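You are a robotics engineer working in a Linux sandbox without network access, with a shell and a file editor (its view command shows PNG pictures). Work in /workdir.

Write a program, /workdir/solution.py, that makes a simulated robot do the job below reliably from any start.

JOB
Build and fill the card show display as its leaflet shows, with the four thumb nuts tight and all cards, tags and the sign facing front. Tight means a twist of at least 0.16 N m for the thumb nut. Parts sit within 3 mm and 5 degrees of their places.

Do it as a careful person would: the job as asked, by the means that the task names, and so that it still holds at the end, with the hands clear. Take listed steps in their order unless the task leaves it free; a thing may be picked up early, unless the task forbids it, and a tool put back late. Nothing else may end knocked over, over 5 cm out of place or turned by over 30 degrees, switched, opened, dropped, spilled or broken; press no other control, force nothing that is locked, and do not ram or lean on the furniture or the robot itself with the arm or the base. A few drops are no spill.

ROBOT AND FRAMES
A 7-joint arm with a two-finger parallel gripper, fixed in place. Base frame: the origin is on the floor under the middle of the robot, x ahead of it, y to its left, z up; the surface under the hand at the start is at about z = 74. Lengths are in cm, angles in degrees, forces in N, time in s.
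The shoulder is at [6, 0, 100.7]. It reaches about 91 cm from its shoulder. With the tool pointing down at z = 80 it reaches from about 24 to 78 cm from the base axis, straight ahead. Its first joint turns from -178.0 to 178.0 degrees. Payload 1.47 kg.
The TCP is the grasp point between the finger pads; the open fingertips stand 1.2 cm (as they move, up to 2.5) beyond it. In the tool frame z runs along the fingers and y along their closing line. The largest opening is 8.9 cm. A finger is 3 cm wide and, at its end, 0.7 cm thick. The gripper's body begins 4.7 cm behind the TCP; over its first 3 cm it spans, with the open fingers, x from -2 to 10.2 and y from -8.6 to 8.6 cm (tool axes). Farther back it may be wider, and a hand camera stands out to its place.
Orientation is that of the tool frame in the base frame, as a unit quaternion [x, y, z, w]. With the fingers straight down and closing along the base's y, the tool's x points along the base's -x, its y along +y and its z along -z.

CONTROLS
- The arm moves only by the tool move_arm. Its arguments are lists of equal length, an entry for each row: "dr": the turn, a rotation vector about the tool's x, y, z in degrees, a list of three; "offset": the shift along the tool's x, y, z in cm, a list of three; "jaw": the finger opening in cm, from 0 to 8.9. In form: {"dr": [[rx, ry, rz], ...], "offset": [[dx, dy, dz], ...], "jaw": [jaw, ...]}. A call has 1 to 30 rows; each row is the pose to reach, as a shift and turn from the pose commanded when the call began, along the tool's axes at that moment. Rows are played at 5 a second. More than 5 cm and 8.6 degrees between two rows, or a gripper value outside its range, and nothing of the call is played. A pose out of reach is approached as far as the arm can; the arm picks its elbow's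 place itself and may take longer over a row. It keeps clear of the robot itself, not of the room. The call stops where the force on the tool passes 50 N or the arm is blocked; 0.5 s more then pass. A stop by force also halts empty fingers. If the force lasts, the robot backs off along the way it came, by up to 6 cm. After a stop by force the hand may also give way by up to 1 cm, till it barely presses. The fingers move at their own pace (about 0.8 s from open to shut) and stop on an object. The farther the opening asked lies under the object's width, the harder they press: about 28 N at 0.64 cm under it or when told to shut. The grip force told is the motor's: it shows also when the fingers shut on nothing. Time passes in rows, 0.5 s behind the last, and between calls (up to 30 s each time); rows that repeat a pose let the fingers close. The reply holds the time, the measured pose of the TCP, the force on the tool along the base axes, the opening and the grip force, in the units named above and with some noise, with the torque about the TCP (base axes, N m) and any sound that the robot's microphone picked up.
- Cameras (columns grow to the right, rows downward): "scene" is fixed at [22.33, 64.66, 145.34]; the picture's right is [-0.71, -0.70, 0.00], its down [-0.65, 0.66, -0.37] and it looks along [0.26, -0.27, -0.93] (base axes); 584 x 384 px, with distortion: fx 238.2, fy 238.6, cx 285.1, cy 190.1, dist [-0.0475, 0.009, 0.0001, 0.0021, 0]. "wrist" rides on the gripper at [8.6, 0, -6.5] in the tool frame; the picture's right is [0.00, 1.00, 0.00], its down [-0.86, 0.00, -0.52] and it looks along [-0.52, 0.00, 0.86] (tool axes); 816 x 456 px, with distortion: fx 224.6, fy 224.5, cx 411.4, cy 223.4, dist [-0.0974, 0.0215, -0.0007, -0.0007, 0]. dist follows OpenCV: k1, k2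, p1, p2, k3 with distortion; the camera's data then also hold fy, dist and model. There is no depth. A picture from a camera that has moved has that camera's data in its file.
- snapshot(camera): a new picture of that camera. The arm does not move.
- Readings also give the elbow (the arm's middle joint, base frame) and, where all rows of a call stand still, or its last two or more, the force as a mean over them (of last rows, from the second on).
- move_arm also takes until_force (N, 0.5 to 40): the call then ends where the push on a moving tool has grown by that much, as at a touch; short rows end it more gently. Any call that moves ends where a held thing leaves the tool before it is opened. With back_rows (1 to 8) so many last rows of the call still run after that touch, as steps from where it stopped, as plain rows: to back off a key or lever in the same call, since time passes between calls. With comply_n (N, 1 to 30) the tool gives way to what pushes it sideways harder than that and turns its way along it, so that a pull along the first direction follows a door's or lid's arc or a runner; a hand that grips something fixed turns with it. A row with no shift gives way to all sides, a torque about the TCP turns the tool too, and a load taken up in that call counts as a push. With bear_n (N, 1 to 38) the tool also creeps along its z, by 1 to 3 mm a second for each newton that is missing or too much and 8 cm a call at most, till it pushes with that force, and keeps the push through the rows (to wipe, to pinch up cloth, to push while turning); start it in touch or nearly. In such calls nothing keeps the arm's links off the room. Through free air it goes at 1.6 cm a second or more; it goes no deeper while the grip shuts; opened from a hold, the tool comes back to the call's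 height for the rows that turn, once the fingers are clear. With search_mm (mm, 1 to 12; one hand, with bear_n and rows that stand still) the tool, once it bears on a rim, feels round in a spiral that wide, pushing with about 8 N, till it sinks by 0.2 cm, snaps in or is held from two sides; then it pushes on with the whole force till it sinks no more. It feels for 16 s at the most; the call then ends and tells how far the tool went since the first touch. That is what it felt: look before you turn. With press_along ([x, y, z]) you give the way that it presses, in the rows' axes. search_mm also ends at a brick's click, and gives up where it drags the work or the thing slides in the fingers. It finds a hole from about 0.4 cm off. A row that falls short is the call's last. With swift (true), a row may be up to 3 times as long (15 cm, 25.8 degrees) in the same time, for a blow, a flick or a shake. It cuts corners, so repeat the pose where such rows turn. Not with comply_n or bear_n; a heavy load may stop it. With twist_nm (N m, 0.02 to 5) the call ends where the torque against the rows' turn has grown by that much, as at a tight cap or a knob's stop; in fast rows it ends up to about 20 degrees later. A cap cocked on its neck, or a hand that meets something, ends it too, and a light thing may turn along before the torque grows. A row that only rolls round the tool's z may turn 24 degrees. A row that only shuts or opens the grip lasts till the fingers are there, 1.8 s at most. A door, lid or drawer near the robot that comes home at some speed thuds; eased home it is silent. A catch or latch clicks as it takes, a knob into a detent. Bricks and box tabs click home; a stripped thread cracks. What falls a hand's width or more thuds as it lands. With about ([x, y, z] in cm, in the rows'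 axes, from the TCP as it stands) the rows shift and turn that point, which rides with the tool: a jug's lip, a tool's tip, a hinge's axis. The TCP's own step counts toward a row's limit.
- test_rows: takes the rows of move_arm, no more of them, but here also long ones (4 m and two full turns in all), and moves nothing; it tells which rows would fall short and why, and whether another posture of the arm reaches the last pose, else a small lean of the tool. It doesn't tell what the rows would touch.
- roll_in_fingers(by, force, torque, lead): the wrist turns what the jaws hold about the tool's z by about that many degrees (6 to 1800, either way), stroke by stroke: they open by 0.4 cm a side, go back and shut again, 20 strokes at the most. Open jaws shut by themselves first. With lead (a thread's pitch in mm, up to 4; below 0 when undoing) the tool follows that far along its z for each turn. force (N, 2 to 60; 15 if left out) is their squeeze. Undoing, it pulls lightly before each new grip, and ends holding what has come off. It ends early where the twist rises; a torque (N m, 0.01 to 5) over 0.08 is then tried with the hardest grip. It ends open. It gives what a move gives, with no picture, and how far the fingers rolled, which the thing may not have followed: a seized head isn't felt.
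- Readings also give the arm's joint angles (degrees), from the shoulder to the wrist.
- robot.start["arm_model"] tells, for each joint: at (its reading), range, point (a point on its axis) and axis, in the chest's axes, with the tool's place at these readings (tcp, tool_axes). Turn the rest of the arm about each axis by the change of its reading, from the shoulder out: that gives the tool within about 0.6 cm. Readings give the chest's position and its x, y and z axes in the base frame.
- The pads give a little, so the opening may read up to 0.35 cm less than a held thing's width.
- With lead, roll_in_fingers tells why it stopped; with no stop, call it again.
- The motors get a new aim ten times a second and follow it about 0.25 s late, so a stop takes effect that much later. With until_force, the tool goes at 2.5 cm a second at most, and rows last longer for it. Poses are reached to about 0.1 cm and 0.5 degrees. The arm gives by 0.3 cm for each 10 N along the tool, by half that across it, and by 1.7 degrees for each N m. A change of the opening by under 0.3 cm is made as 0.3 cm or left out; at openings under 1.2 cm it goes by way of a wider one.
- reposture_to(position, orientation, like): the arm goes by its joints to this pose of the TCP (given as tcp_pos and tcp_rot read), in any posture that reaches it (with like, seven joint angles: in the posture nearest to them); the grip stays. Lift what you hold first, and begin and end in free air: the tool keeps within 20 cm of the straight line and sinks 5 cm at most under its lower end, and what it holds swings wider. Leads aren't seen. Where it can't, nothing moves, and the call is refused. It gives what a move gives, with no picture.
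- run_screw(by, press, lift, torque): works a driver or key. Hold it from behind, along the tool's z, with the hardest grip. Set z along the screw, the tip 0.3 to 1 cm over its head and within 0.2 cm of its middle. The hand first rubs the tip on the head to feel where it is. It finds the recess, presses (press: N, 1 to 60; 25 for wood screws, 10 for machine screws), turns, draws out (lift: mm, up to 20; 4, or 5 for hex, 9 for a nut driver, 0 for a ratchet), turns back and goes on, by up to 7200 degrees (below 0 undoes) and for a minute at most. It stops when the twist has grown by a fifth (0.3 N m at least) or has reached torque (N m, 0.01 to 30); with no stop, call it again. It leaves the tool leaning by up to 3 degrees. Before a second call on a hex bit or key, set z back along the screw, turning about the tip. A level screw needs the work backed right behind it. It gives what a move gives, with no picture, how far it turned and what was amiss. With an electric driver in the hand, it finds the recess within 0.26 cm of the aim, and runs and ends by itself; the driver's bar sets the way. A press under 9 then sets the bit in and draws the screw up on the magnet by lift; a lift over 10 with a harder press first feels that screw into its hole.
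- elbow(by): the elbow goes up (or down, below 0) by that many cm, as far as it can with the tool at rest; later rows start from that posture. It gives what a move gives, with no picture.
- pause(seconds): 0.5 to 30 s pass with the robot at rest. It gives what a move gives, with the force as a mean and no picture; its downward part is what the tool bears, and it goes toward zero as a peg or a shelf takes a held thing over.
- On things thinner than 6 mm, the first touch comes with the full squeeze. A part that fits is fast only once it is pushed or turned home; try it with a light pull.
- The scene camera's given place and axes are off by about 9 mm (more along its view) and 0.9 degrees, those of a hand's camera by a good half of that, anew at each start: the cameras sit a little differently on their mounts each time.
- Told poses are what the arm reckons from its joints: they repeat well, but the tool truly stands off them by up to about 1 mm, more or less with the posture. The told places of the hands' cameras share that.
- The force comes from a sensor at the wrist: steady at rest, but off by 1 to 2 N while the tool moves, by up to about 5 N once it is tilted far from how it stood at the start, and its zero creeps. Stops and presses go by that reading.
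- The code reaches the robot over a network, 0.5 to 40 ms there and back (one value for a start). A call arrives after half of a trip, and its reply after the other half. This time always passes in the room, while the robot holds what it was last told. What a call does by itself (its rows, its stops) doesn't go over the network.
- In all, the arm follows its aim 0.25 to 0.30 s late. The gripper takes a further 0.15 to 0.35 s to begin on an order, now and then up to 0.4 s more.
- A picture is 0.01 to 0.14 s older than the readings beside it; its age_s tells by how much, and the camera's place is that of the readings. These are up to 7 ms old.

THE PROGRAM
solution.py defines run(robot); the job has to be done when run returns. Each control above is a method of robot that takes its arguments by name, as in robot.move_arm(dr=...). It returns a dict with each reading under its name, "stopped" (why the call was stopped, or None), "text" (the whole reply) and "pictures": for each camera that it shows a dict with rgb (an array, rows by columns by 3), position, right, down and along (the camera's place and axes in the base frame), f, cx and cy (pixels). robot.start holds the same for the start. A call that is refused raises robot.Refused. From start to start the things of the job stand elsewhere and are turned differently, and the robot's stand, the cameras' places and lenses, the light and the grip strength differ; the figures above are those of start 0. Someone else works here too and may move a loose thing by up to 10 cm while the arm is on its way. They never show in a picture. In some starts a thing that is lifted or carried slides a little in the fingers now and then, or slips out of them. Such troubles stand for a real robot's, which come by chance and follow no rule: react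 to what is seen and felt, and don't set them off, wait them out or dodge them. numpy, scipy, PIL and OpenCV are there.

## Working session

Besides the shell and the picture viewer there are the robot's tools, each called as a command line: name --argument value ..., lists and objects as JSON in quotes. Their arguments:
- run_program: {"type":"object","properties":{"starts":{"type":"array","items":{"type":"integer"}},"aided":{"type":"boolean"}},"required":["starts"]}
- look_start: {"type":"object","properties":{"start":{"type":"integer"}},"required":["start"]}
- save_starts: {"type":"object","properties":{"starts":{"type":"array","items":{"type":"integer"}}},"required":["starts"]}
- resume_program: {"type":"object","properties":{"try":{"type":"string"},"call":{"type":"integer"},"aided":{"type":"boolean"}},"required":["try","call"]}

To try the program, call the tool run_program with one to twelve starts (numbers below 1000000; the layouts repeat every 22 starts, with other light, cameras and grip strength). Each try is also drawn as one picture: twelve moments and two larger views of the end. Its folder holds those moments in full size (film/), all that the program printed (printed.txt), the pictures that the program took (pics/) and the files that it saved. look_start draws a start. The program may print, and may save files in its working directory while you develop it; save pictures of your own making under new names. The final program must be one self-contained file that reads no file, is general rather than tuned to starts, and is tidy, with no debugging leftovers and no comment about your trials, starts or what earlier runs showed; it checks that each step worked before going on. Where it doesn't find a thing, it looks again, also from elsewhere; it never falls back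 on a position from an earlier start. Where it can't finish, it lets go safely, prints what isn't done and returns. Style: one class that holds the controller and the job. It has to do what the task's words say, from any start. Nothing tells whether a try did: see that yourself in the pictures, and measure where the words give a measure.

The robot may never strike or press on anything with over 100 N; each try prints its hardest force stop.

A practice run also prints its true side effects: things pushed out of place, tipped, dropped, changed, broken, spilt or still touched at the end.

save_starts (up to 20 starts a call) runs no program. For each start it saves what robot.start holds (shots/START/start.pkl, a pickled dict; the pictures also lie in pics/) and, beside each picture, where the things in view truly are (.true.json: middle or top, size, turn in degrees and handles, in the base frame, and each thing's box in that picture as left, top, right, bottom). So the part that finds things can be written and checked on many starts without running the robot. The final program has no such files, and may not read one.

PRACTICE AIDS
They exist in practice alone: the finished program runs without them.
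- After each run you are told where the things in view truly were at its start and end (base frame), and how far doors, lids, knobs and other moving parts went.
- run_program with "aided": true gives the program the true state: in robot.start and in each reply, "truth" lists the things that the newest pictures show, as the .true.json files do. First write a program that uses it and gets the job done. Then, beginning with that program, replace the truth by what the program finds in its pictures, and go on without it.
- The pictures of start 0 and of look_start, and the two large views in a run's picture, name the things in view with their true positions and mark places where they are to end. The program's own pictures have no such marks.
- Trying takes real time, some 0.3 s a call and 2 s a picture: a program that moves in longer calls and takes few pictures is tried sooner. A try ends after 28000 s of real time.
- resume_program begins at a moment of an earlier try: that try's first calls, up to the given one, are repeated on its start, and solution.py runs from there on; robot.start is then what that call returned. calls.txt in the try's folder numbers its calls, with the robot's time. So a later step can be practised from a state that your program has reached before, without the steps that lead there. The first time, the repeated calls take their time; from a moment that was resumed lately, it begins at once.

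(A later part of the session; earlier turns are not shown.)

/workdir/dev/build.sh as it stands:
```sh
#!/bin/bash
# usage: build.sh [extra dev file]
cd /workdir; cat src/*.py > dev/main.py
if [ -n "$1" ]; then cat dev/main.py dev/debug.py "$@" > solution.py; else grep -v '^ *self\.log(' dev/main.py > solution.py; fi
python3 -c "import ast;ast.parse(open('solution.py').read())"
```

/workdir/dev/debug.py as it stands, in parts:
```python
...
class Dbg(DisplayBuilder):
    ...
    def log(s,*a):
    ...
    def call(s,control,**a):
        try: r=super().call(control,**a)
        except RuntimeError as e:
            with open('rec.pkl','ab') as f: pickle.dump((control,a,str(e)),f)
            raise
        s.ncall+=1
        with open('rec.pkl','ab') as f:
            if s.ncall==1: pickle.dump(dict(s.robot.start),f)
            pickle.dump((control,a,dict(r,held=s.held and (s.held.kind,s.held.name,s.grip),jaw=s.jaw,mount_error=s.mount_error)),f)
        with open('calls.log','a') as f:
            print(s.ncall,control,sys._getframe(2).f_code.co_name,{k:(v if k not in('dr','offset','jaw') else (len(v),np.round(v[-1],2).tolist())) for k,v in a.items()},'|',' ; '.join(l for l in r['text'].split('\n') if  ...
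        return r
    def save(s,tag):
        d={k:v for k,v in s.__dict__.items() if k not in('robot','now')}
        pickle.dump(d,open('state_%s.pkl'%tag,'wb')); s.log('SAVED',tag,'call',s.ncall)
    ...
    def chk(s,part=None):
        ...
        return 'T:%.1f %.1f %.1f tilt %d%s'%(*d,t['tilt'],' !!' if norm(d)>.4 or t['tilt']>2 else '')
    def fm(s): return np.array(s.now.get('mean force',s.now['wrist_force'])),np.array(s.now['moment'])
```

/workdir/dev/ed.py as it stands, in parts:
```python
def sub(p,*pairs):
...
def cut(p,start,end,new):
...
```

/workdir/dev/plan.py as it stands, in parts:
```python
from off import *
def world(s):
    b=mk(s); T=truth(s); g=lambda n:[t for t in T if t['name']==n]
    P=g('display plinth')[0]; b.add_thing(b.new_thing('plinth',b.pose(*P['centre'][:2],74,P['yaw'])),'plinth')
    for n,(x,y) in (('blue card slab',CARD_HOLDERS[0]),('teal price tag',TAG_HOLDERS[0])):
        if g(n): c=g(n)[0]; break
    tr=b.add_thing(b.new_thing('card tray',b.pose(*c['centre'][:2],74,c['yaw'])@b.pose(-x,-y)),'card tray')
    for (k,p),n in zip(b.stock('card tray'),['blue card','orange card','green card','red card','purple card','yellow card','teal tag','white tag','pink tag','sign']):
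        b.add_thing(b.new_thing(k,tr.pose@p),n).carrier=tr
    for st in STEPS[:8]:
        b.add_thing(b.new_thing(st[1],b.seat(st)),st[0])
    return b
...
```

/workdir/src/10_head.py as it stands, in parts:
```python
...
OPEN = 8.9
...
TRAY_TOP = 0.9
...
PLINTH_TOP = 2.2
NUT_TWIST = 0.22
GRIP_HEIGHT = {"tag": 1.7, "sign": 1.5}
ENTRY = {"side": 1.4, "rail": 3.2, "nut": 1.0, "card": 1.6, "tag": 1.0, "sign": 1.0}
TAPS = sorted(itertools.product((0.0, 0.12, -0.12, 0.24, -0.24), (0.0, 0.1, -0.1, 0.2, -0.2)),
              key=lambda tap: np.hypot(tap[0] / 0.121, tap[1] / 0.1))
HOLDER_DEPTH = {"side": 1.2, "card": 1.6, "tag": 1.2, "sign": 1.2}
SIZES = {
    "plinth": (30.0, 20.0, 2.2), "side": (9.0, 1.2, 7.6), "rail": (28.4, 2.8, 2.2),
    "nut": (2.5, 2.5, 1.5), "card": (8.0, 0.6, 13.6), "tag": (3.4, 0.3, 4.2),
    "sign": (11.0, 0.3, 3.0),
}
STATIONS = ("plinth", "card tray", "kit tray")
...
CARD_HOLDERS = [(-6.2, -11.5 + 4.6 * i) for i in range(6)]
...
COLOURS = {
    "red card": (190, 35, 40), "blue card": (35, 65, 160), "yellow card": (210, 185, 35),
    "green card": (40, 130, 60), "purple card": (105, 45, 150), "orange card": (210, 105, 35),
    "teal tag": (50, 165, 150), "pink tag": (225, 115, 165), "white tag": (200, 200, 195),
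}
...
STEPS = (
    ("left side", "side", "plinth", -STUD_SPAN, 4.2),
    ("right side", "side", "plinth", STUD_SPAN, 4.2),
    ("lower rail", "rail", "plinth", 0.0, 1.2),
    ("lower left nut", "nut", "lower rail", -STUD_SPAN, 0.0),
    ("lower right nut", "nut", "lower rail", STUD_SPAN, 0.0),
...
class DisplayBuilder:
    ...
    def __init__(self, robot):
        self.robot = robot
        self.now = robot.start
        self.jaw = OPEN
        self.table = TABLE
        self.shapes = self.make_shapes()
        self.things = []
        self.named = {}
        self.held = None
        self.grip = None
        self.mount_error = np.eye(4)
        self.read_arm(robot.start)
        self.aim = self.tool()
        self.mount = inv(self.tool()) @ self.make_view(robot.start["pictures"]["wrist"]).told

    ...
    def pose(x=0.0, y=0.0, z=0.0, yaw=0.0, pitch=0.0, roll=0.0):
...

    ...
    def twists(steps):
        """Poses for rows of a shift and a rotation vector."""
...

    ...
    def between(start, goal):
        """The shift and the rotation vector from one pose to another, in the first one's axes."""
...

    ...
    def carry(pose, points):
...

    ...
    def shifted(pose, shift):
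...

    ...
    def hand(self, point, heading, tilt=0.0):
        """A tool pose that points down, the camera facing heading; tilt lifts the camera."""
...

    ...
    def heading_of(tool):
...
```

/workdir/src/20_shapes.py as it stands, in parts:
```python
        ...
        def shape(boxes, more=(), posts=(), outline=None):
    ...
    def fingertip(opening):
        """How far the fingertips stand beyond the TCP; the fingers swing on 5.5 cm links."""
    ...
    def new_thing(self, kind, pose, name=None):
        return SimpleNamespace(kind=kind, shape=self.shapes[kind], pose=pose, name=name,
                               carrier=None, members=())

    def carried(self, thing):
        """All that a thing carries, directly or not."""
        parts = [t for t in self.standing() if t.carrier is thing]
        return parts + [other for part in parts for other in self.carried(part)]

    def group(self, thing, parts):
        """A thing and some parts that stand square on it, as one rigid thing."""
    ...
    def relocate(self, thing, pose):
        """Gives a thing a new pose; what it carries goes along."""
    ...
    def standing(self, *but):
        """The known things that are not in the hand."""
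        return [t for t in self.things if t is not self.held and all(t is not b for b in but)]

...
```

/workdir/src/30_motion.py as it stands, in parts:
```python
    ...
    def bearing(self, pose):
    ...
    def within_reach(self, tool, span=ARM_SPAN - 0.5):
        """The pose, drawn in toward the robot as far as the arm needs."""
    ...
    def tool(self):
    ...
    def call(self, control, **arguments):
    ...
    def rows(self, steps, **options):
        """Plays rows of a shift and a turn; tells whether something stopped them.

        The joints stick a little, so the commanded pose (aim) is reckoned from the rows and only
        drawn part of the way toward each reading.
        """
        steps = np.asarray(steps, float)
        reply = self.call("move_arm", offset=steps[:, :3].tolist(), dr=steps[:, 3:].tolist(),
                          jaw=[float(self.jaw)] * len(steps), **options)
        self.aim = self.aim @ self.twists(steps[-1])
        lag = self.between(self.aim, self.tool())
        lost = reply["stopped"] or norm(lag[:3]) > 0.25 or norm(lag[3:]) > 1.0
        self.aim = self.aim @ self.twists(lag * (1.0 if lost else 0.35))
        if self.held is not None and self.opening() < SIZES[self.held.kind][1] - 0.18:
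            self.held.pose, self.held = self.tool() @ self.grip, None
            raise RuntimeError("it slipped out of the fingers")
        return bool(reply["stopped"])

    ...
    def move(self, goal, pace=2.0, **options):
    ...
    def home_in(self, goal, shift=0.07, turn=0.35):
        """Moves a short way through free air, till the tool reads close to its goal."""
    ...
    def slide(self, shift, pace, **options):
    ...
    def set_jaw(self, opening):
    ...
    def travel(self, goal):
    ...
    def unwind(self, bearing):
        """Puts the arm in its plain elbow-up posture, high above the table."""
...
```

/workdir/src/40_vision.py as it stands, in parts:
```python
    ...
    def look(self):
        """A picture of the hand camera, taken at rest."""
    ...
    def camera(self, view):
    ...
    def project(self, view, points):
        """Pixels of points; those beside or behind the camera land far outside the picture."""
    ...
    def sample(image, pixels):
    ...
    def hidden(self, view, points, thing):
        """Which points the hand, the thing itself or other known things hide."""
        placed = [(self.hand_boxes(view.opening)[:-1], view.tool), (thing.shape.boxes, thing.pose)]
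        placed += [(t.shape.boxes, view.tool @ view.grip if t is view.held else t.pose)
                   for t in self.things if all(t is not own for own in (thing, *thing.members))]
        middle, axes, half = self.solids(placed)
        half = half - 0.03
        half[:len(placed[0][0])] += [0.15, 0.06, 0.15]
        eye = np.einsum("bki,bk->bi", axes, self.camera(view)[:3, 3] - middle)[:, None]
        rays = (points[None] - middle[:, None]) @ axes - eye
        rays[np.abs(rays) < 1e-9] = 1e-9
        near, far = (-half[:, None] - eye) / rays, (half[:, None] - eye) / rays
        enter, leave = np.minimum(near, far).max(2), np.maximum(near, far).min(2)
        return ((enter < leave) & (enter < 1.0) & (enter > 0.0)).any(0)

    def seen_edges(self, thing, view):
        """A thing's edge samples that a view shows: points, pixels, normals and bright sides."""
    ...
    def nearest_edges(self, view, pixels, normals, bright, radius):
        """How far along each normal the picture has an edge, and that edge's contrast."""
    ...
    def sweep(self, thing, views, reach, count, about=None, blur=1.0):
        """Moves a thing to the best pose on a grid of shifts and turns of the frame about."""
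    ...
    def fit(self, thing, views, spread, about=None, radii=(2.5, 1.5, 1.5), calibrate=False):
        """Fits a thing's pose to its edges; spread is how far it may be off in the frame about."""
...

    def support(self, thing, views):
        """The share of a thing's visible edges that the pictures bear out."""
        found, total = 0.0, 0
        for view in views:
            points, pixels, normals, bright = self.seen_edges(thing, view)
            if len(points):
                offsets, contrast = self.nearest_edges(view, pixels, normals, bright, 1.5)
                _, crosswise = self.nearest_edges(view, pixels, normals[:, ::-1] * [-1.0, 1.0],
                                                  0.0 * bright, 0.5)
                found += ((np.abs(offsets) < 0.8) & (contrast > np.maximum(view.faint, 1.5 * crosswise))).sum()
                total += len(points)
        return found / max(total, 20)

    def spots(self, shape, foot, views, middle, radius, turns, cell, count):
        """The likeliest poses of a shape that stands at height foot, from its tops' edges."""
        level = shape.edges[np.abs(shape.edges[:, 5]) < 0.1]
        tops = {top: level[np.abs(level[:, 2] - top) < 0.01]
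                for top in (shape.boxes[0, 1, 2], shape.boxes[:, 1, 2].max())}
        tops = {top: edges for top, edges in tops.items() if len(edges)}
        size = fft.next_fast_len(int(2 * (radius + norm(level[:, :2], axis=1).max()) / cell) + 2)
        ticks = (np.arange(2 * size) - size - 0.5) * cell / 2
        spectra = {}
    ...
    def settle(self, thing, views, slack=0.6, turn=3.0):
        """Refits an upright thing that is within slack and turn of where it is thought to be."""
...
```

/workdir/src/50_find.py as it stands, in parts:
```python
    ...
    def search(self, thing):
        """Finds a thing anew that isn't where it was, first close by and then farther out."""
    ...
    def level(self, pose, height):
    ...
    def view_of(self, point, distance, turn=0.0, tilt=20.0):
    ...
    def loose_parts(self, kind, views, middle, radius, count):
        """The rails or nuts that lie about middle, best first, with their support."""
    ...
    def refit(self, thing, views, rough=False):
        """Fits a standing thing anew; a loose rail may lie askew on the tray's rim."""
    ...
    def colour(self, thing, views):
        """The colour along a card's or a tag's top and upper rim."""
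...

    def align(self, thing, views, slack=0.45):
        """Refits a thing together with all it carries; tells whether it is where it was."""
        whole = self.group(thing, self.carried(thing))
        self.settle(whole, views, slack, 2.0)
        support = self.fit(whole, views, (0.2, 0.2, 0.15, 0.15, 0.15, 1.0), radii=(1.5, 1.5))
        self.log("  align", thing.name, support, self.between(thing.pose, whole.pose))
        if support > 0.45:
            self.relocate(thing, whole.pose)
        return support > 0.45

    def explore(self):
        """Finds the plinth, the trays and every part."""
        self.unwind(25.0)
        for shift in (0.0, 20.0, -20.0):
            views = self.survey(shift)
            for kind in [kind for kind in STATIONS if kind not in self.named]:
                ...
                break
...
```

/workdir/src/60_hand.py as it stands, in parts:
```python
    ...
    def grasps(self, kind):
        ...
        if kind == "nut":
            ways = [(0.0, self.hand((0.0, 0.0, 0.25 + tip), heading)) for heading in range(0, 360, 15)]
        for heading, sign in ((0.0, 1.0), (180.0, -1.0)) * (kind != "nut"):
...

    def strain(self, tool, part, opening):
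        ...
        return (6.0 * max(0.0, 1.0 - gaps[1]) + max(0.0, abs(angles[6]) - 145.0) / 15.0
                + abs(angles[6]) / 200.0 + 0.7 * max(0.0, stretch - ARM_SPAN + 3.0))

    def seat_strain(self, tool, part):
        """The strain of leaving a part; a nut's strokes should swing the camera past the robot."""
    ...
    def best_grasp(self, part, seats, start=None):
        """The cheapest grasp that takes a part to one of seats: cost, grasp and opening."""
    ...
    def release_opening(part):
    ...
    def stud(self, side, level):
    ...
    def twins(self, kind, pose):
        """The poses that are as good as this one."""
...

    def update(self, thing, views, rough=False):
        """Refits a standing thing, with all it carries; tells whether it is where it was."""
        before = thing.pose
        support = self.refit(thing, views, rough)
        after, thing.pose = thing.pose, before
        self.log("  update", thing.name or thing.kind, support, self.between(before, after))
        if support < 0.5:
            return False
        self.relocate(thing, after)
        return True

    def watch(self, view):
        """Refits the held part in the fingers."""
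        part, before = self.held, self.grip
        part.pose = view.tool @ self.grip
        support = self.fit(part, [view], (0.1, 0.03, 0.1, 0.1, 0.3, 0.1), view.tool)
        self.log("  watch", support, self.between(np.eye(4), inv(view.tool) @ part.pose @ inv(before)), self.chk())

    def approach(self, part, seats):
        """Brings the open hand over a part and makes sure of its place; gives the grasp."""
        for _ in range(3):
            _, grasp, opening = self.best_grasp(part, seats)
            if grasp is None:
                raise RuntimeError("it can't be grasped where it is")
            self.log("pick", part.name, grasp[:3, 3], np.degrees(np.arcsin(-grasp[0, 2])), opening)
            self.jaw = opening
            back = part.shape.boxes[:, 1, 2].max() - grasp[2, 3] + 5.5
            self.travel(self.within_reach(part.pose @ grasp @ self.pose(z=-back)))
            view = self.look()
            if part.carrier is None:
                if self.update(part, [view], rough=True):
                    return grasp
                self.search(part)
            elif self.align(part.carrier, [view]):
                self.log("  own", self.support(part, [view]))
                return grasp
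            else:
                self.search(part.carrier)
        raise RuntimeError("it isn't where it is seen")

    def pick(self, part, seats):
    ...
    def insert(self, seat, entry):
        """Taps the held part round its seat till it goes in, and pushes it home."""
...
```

```bash
cd /workdir && python3 - <<'E'
import sys; sys.path.insert(0,'dev')
from ed import *
sub('10_head.py','        self.held = None\n','        self.held = None\n        self.lost = None\n',
 'NUT_TWIST = 0.22\n','NUT_TWIST = 0.22\nUPRIGHT = {"side": 1.5, "card": 1.3, "tag": 3.0, "sign": 3.0}\n')
sub('20_shapes.py','carrier=None, members=())','carrier=None, members=(), slots=[])',
'''        return [t for t in self.things if t is not self.held and all(t is not b for b in but)]''',
'''        return [t for t in self.things if all(t is not other for other in (self.held, self.lost, *but))]''',
'"""The known things that are not in the hand."""','"""The things that are neither in the hand nor lost."""')
sub('30_motion.py','''        if self.held is not None and self.opening() < SIZES[self.held.kind][1] - 0.18:
            self.held.pose, self.held = self.tool() @ self.grip, None
''','''        if self.held is not None and (self.opening() < SIZES[self.held.kind][1] / 2
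                                      or "left the tool" in (reply["stopped"] or "")):
            self.held.pose, self.lost, self.held = self.tool() @ self.grip, self.held, None
''')
sub('40_vision.py','''for own in (thing, *thing.members))]''','''for own in (thing, self.lost, *thing.members))]''')
cut('40_vision.py','    def support','    def spots','''    def support(self, thing, views, crosswise=False):
        """The share of a thing's visible edges that the pictures bear out.

        With crosswise, only the edges count that fix the thing along its length.
        """
        if crosswise:
            edges, thing = thing.shape.edges, self.probe(thing)
            thing.shape = SimpleNamespace(**{**vars(thing.shape), "edges": edges[np.abs(edges[:, 3]) < 0.7]})
        found, total = 0.0, 0
        for view in views:
            points, pixels, normals, bright = self.seen_edges(thing, view)
            if len(points):
                offsets, contrast = self.nearest_edges(view, pixels, normals, bright, 1.5)
                _, other = self.nearest_edges(view, pixels, normals[:, ::-1] * [-1.0, 1.0], 0.0 * bright, 0.5)
                found += ((np.abs(offsets) < 0.8) & (contrast > np.maximum(view.faint, 1.5 * other))).sum()
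                total += len(points)
        return found / max(total, 5 if crosswise else 20)

''')
sub('20_shapes.py','    def carried(','''    def probe(self, thing):
        """A stand-in for a thing, to try poses with."""
        return SimpleNamespace(**{**vars(thing), "members": (thing, *thing.members)})

    def carried(''')
cut('50_find.py','    def align','    def explore','''    def align(self, station, views, slack=0.45):
        """Refits the plinth or a tray with what stands firm on it; tells whether it is where it was."""
        self.relocate(station, self.level(station.pose, self.table))
        whole = self.group(station, [part for part in self.carried(station)
                                     if station.kind != "plinth" or part.kind in ("side", "rail", "nut")])
        self.settle(whole, views, slack, 2.0)
        support = self.fit(whole, views, (0.2, 0.2, 0.1, 0.1, 0.1, 1.0), radii=(1.5, 1.5))
        self.log("  align", station.name, support, self.support(whole, views, True), self.between(station.pose, whole.pose))
        if support > 0.45:
            self.relocate(station, whole.pose)
        return support > 0.45

    def find_lost(self):
        """Finds the part that fell."""
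        part = self.lost
        point = np.r_[part.pose[:2, 3], self.table + 3.0]
        self.jaw = OPEN
        views = [self.view_of(point, 27.0, turn, 10.0) for turn in (-100.0, 0.0, 100.0)]
        for kind in STATIONS:
            if norm(self.named[kind].pose[:3, 3] - point) < 25.0:
                self.align(self.named[kind], views, 1.2)
        found = []
        for carrier, slot in part.slots:
            probe = self.new_thing(part.kind, carrier.pose @ slot @ self.pose(z=0.9))
            if norm(probe.pose[:2, 3] - point[:2]) < 15.0:
                middle = probe.pose @ self.pose(z=SIZES[part.kind][2] / 2)
                self.sweep(probe, views, (2.4, 0.6, 1.2, 5.0, 30.0, 0), (17, 5, 9, 3, 21, 1), middle, 1.5)
                support = self.fit(probe, views, (0.5, 0.3, 0.5, 3.0, 3.0, 1.0), middle, (3.0, 2.5, 1.5, 1.5))
                off = self.between(carrier.pose @ slot, probe.pose)
                self.log("  fallen", support, self.support(probe, views, True), off, self.chk(probe))
                off *= [1.0, 0.0, 1.0, 0.0, 1.0, 0.0] if abs(off[3]) < 5.0 else 1.0
                sits = norm(off[:3]) < 0.35 and norm(off[3:]) < 2.5
                found.append((support, len(found), carrier, carrier.pose @ slot @ self.twists(off * (not sits))))
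        if part.kind in ("rail", "nut"):
            for other in self.loose_parts(part.kind, views, point, 20.0, 1):
                found.append((self.support(other, views), len(found), None, other.pose))
        if not found or max(found)[0] < 0.55:
            raise RuntimeError("it fell and can't be found")
        part.carrier, part.pose, self.lost = *max(found)[2:], None

''')
cut('60_hand.py','    def update','    def do','''    def update(self, thing, views, rough=False):
        """Refits a standing thing, with all it carries; tells whether it is where it was."""
        probe = self.probe(thing)
        support = self.refit(probe, views, rough)
        moved = self.between(thing.pose, probe.pose)
        self.log("  update", thing.name or thing.kind, support, self.support(probe, views, True), moved)
        if support < 0.5 or self.support(probe, views, crosswise=True) < 0.35 or norm(moved[:2]) > 0.9:
            return False
        self.relocate(thing, probe.pose)
        return True

    def watch(self, view):
        """Refits a held rail or nut in the fingers, where it may have slid."""
        probe = self.probe(self.held)
        probe.pose = view.tool @ self.grip
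        if self.held.kind == "rail":
            self.sweep(probe, [view], (0.4, 0, 1.0, 0, 3.0, 0), (5, 1, 11, 1, 7, 1), blur=1.5)
            support = self.fit(probe, [view], (0.1, 0.05, 0.2, 0.2, 1.0, 0.2))
        else:
            self.sweep(probe, [view], (0, 0, 0.8, 0, 0, 0), (1, 1, 17, 1, 1, 1))
            support = self.fit(probe, [view], (0.1, 0.05, 0.1, 0.1, 0.1, 0.1))
        self.log("  watch", support, self.support(probe, [view], True), self.between(view.tool @ self.grip, probe.pose), self.chk())
        if support > 0.5 and self.held.kind == "rail":
            self.grip = inv(view.tool) @ probe.pose

    def end_shift(self, views, reach):
        """How far a held flat part lies along itself from where it is thought to be.

        The camera sees it edge-on. Its outermost corner is the edge that stays put in all views.
        """
        part = self.held
        eye = self.carry(inv(self.grip) @ inv(views[0].tool), self.camera(views[0])[:3, 3])
        corners = part.shape.edges[np.abs(part.shape.edges[:, 4]) > 0.9, :3] * [1.0, 0.0, 1.0]
        corner = corners[np.argmax(np.sign(eye[0]) * (corners[:, 0] - eye[0]) / (eye[2] - corners[:, 2]))]
        shifts = np.arange(-reach, reach + 0.01, 0.02)
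        points = corner + shifts[:, None, None] * X + np.linspace(-0.3, 0.3, 5)[:, None] * SIZES[part.kind][1] * Y
        contrasts = []
        for view in views:
            pixels = self.project(view, self.carry(view.tool @ self.grip, points))
            ahead, behind = (self.sample(view.image, pixels + [0.0, row]).mean(1) for row in (1.0, -1.0))
            contrasts.append(norm(ahead - behind, axis=1))
        score = np.prod(contrasts, axis=0) ** (0.5 / len(views)) * np.min(contrasts, axis=0) ** 0.15
        return shifts[np.argmax(score * np.exp(-0.5 * (shifts / reach) ** 2))]

    def approach(self, part, seats):
        """Brings the open hand over a part and makes sure of its place; gives the grasp."""
        for _ in range(3):
            _, grasp, opening = self.best_grasp(part, seats)
            if grasp is None:
                raise RuntimeError("it can't be grasped where it is")
            self.log("pick", part.name, grasp[:3, 3], np.degrees(np.arcsin(-grasp[0, 2])), opening)
            self.jaw = opening
            back = part.shape.boxes[:, 1, 2].max() - grasp[2, 3] + 5.5
            self.travel(self.within_reach(part.pose @ grasp @ self.pose(z=-back)))
            view = self.look()
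            if part.carrier is None:
                if self.update(part, [view], rough=True):
                    return grasp
                self.search(part)
            elif self.align(self.station_of(part), [view]):
                self.log("  own", self.support(part, [view]))
                return grasp
            else:
                self.search(self.station_of(part))
        raise RuntimeError("it isn't where it is seen")

    def station_of(self, thing):
        return thing if thing.carrier is None else self.station_of(thing.carrier)

    def pick(self, part, seats):
        grasp = self.approach(part, seats)
        goal, thickness = part.pose @ grasp, SIZES[part.kind][1]
        self.travel(goal @ self.pose(z=-(SIZES[part.kind][2] - grasp[2, 3] + 3.3)))
        if self.move(goal, 0.4, until_force=6.0):
            raise RuntimeError("the fingers met something")
        self.home_in(goal)
        self.set_jaw(0.0)
        self.log("  gripped", self.opening(), *self.fm(), self.between(goal, self.tool()), np.array(self.now["joint angles"]))
        if not 0.9 * thickness - 0.08 < self.opening() < thickness + 0.15:
            raise RuntimeError("the fingers missed it")
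        if part.carrier is not None and not part.slots:
            part.slots = [(part.carrier, inv(part.carrier.pose) @ part.pose)]
        slip = self.between(np.eye(4), inv(self.tool()) @ part.pose @ grasp) * [1.0, 0.0, 1.0, 0.0, 1.0, 0.0]
        self.held, self.grip, part.carrier = part, self.twists(slip) @ inv(grasp), None
        self.slide((HOLDER_DEPTH.get(part.kind, 0.5) + 0.8) * Z, 0.2, comply_n=2.0)
        self.log("  lifted", self.opening(), *self.fm(), self.chk())

    def above(self, seat, height, x=0.0, y=0.0):
        """The tool's pose that holds the part over a seat."""
        return seat @ self.pose(x, y, height) @ inv(self.grip)

    def height_over(self, seat):
        return self.between(seat, self.tool() @ self.grip)[2]

    def hover(self, seat, carrier, entry):
        """Brings the held part over seat(), as seen from there; gives that seat."""
        part, station = self.held, self.station_of(carrier)
        twin = min(self.twins(part.kind, np.eye(4)),
                   key=lambda twin: self.seat_strain(seat() @ twin @ inv(self.grip), part))
        for _ in range(3):
            self.travel(self.within_reach(self.above(seat() @ twin, entry + 8.0)))
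            if self.align(station, [self.look()]):
                break
            self.search(station)
        else:
            raise RuntimeError(f"the {station.name} isn't where it is seen")
        self.travel(self.above(seat() @ twin, entry + 1.8))
        view = self.look()
        self.log("  held", self.chk())
        if part.kind in ("rail", "nut"):
            self.watch(view)
        self.align(station, [view], 0.15)
        if carrier.kind == "rail":
            self.update(carrier, [view])
        return seat() @ twin

    def feel_rim(self, seat, entry):
        """Touches down beside the slot; gives how far the part has slid down in the fingers."""
        self.home_in(self.above(seat, entry + 1.8, y=RIM_ASIDE), 0.15, 0.6)
        if not self.slide(-2.3 * Z, 0.08, until_force=3.0):
            raise RuntimeError("the slot's rim isn't felt")
        slid = self.height_over(seat) - entry
        self.log("  rim", slid)
        self.grip = inv(self.tool()) @ self.shifted(self.tool() @ self.grip, -slid * Z)
        return slid

    def square_up(self, seat, entry, slid):
        """Lets a part that touches down beside its slot settle on its foot, and grips it anew."""
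        part, self.held = self.held, None
        self.set_jaw(SIZES[part.kind][1] + 0.3)
        self.slide(-max(slid, 0.0) * Z, 0.2, until_force=4.0)
        self.set_jaw(0.0)
        self.held = part
        self.grip = inv(self.tool()) @ self.shifted(self.tool() @ self.grip, (entry - self.height_over(seat)) * Z)
        views = []
        for height, aside in ((0.8, 0.9), (3.0, 0.0)):
            self.home_in(self.above(seat, entry + height, y=aside), 0.15, 0.6)
            views.append(self.look())
        shift = self.end_shift(views, 0.6 + abs(slid) * SIZES[part.kind][2] / SIZES[part.kind][0] * 2.0)
        self.log("  squared", shift, self.chk())
        self.grip = self.grip @ self.pose(x=shift)

    def tap_in(self, seat, entry, taps, home):
        """Taps the held part round its seat till it goes in, and pushes it down to home."""
        for x, y in taps:
            self.slide(max(0.0, entry + 0.35 - self.height_over(seat)) * Z, 0.2, comply_n=2.0)
            self.home_in(self.above(seat, entry + 0.35, x, y), 0.07, 0.25 if self.held.kind == "rail" else 0.35)
            over = self.between(seat, self.tool() @ self.grip)
            self.slide(-0.9 * Z, 0.05, until_force=4.5)
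            self.log("  tap", (x, y), over[:2], self.height_over(seat) - entry)
            if self.height_over(seat) < entry - 0.13:
                self.slide(-(self.height_over(seat) + 0.5) * Z, 0.1, until_force=6.5, comply_n=2.0)
                self.log("  home", self.between(seat, self.tool() @ self.grip), *self.fm())
                if self.height_over(seat) < home:
                    return True
        self.slide((entry + 0.35 - self.height_over(seat)) * Z, 0.2, comply_n=2.0)
        return False

    def slot_in(self, seat, entry):
        """Stands the held side, card, tag or sign in its slot."""
        for attempt, count in enumerate((9, 25, 25)):
            slid = self.feel_rim(seat, entry)
            if attempt or slid > 0.45:
                self.square_up(seat, entry, slid)
                self.feel_rim(seat, entry)
            if self.tap_in(seat, entry, TAPS[:count], 0.25):
                return
        raise RuntimeError("it doesn't go into its slot")

    def start_nut(self, seat):
        """Sets the held nut on the first turn of its stud."""
        if not self.tap_in(seat, ENTRY["nut"], TAPS[:9], NUT_START + 0.17):
            self.home_in(self.above(seat, ENTRY["nut"] + 0.3))
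            self.rows(np.zeros((3, 6)), bear_n=8.0, search_mm=4.0)
            self.log("  search", self.between(seat, self.tool() @ self.grip))
            if self.height_over(seat) > NUT_START + 0.2:
                raise RuntimeError("it doesn't go onto its stud")

    def tighten(self, nut):
        """Rolls a started nut down its stud, and makes sure that it takes the twist."""
        self.set_jaw(SIZES["nut"][1] + 1.0)
        self.home_in(self.hand(nut.pose[:3, 3] + (0.65 + self.fingertip(2.4)) * Z, self.heading_of(self.aim)))
        for _ in range(5):
            reply = self.call("roll_in_fingers", by=1800.0, force=15.0, torque=NUT_TWIST, lead=1.0)
            self.log("  roll", reply["text"].split("]]")[-1].split("\\n"), self.between(nut.pose, self.tool()))
            if reply["stopped"]:
                self.set_jaw(0.0)
                tight = self.move(self.aim @ self.pose(yaw=12.0), twist_nm=0.18)
                self.log("  tight", tight, *self.fm())
                self.set_jaw(SIZES["nut"][1] + 1.0)
                if tight:
                    return
        raise RuntimeError("it doesn't get tight")

    def release(self, part):
        """Opens a little first, so that the fingers steady the part, and draws the hand back."""
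        self.held = None
        if part.kind in UPRIGHT:
            self.set_jaw(SIZES[part.kind][1] + 0.3)
            self.call("pause", seconds=0.5)
        self.set_jaw(self.release_opening(part))
        self.move(self.within_reach(self.aim @ self.pose(z=-7.0 if part.kind == "side" else -4.0)), 1.0)

    def stance(self, part, views):
        """How a part that should stand in its seat is off it, and how well that is seen."""
        probe, pivot = self.probe(part), part.pose @ self.pose(z=ENTRY[part.kind] / 2)
        lean = 7.0 * (part.kind in UPRIGHT)
        self.sweep(probe, views, (0, 0.15, 0.6 * (not lean), lean, 0, 0), (1, 3, 9, 15, 1, 1), pivot)
        support = self.fit(probe, views, (0.1, 0.08, 0.15, 0.1 + lean / 3.5, 0.3, 0.5), pivot)
        self.log("  stance", part.name, support, self.between(part.pose, probe.pose), self.chk(part))
        return self.between(part.pose, probe.pose), support

    def straighten(self, part):
        """Stands a part upright that leans in its slot, between fingers that don't quite shut."""
        for _ in range(3):
            off, support = self.stance(part, [self.look()])
            if support < 0.35:
                raise RuntimeError("it isn't seen in its place")
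            if abs(off[3]) < UPRIGHT.get(part.kind, np.inf):
                return
            self.set_jaw(SIZES[part.kind][1] + 2.4)
            goal = part.pose @ self.pose(y=off[1] - np.radians(off[3]) * ENTRY[part.kind] / 2) @ inv(self.grip)
            if self.move(goal, 0.5, until_force=5.0):
                raise RuntimeError("the fingers met something")
            self.home_in(goal)
            self.release(part)

    def place(self, step):
        name, kind = step[:2]
        part, carrier = self.held, self.named[step[2]]
        seat = self.hover(lambda: self.seat(step), carrier, ENTRY[kind])
        if kind == "nut":
            self.start_nut(seat)
        elif kind != "rail":
            part.slots = part.slots[:1] + [(carrier, inv(carrier.pose) @ seat)]
            self.slot_in(seat, ENTRY[kind])
        elif not self.tap_in(seat, ENTRY[kind], TAPS, 0.3):
            raise RuntimeError("it doesn't go onto its studs")
        self.named[name], part.name, part.carrier, part.pose = part, name, carrier, self.seat(step)
        if kind == "nut":
            self.held = None
            self.tighten(part)
        self.release(part)
        self.straighten(part)

    def park(self, card, seats):
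        """Moves a card that can only be reached aslant to a nearer slot of its rack."""
        tray = self.named["card tray"]
        slots = [self.pose(x, y, TRAY_TOP) for x, y in CARD_HOLDERS]
        free = [slot for slot in slots
                if all(norm((tray.pose @ slot - t.pose)[:3, 3]) > 2.0 for t in self.standing())]
        slot = min(free, key=lambda slot: self.best_grasp(card, [tray.pose @ slot])[0]
                   + self.best_grasp(card, seats, tray.pose @ slot)[0])
        self.pick(card, [tray.pose @ slot])
        card.slots.append((tray, slot))
        seat = self.hover(lambda: tray.pose @ slot, tray, HOLDER_DEPTH["card"])
        self.slot_in(seat, HOLDER_DEPTH["card"])
        card.pose, card.carrier, card.slots = seat, tray, []
        self.release(card)

    def name_by_colour(self, views):
        for kind in ("card", "tag"):
            parts = [t for t in self.things if t.kind == kind]
            names = [name for name in COLOURS if name.endswith(kind)]
            seen, known = np.array([self.colour(p, views) for p in parts]), np.array([COLOURS[n] for n in names])
            seen, known = (np.log(c + 20.0) - np.log(c + 20.0).mean(1, keepdims=True) for c in (seen, known))
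            for i, j in zip(*linear_sum_assignment(norm(seen[:, None] - known[None], axis=2))):
                parts[i].name = names[j]
            self.log("colours", [p.name for p in parts])

''')
cut('60_hand.py','    def do(',None,'''    def attempt(self, step):
        name, kind = step[:2]
        if self.lost is not None:
            self.find_lost()
        if self.held is None:
            if np.abs(self.now["joint angles"])[[2, 4]].max() > 60.0:
                self.unwind(self.bearing(self.tool()))
            seats = [] if kind == "nut" else self.twins(kind, self.seat(step))
            parts = [t for t in self.things if t.kind == kind and t.name in (None, name)]
            part = min(parts, key=lambda t: self.best_grasp(t, seats)[0])
            if kind == "card" and self.best_grasp(part, seats)[1] is None:
                self.park(part, seats)
            self.pick(part, seats)
        self.place(step)

    def back_off(self):
        """Frees the hand after something went wrong."""
        if self.held is None and self.lost is None:
            self.set_jaw(min(OPEN, self.opening() + 1.2 * (self.jaw == 0.0)))
        self.move(self.within_reach(self.shifted(self.tool(), 4.0 * Z)), 1.0)

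    def do(self, step):
        self.log("STEP", step[0])
        for tries_left in range(3, -1, -1):
            try:
                return self.attempt(step)
            except RuntimeError as trouble:
                self.log("RETRY", trouble, self.trouble())
                if not tries_left:
                    raise
                self.back_off()
''')
sub('10_head.py','NUT_TWIST = 0.22\n','RIM_ASIDE = 0.7\nNUT_START = 0.5\nNUT_TWIST = 0.22\n')
sub('60_hand.py','''            ways = [(0.0, self.hand((0.0, 0.0, 0.25 + tip), heading)) for heading in range(0, 360, 15)]''',
'''            ways = [(4.0 * abs(x), self.hand((0.0, 0.0, 0.25 + tip), heading) @ self.pose(x))
                    for heading in range(0, 360, 15) for x in (0.0, 0.7, -0.7)]''',
'''                + abs(angles[6]) / 200.0 +''','''                + max(0.0, angles[3] - 140.0) / 4.0 + abs(angles[6]) / 200.0 +''')
sub('/workdir/dev/debug.py',"mount_error=s.mount_error)","mount_error=s.mount_error,table=s.table,world=s.world() if control=='snapshot' else None)",
"    def fm(s)",'''    def world(s):
        ix=lambda c: None if c is None else [i for i,t in enumerate(s.things) if t is c][0]
        return [(t.kind,t.name,t.pose,ix(t.carrier),t is s.held,t is s.lost) for t in s.things]
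    nt=0
    def trouble(s):
        s.nt+=1; s.save('retry%d'%s.nt); return [(t['name'],t['centre'],t['yaw'],t['tilt']) for t in s.now.get('truth') or [] if t['tilt']>8 and 'rail' not in t['name']]
    def fm(s)''',"d={k:v for k,v in s.__dict__.items() if k not in('robot','now')}","d={k:v for k,v in s.__dict__.items() if k not in('robot','now')}")
E
cat > dev/r1.py <<'E'
def run(robot):
    b=Dbg(robot)
    try:
        b.explore(); b.save('explored')
        for st in STEPS: b.do(st); b.save(st[0].replace(' ','_'))
        b.unwind(25.0); b.look(); b.log('END',[(t['name'][:6],t['tilt']) for t in b.now.get('truth') or [] if t['tilt']>1])
    except Exception: b.log('FAIL',traceback.format_exc()); print(traceback.format_exc()[-100:])
E
cat > dev/sum.sh <<'E'
#!/bin/bash
# sum.sh prefix : the troubles of each run
cd /workdir; for d in runs/$1*; do echo "== ${d#runs/} taps: $(awk '/STEP/{if(n)printf "%d ",n; n=0} / tap /{n++} END{print n}' $d/log.txt)"; grep -e STEP -e RETRY -e FAIL -e SEARCH -e fallen -e squared -e ' search ' -e END -e Error $d/log.txt | awk '/STEP/{s=$0; sub(/.*STEP /,"",s); next} {print s": "$0}' | sed -e 's/Traceback.*//;s/  */ /g;s/\[ /[/g;s/ \]/]/g;s/\([ [-]\)0\./\1./g' | cut -c1-170 | head -${2:-12}; done
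E
chmod +x dev/sum.sh; dev/build.sh dev/r1.py; python3 -m pyflakes solution.py 2>/dev/null | head
```

```text
(no output)
```

```bash
cd /workdir && sed -i 's/(0.65 + self.fingertip(2.4))/(0.85 + self.fingertip(2.4))/' src/60_hand.py && dev/build.sh dev/r1.py
```

```text
(no output)
```

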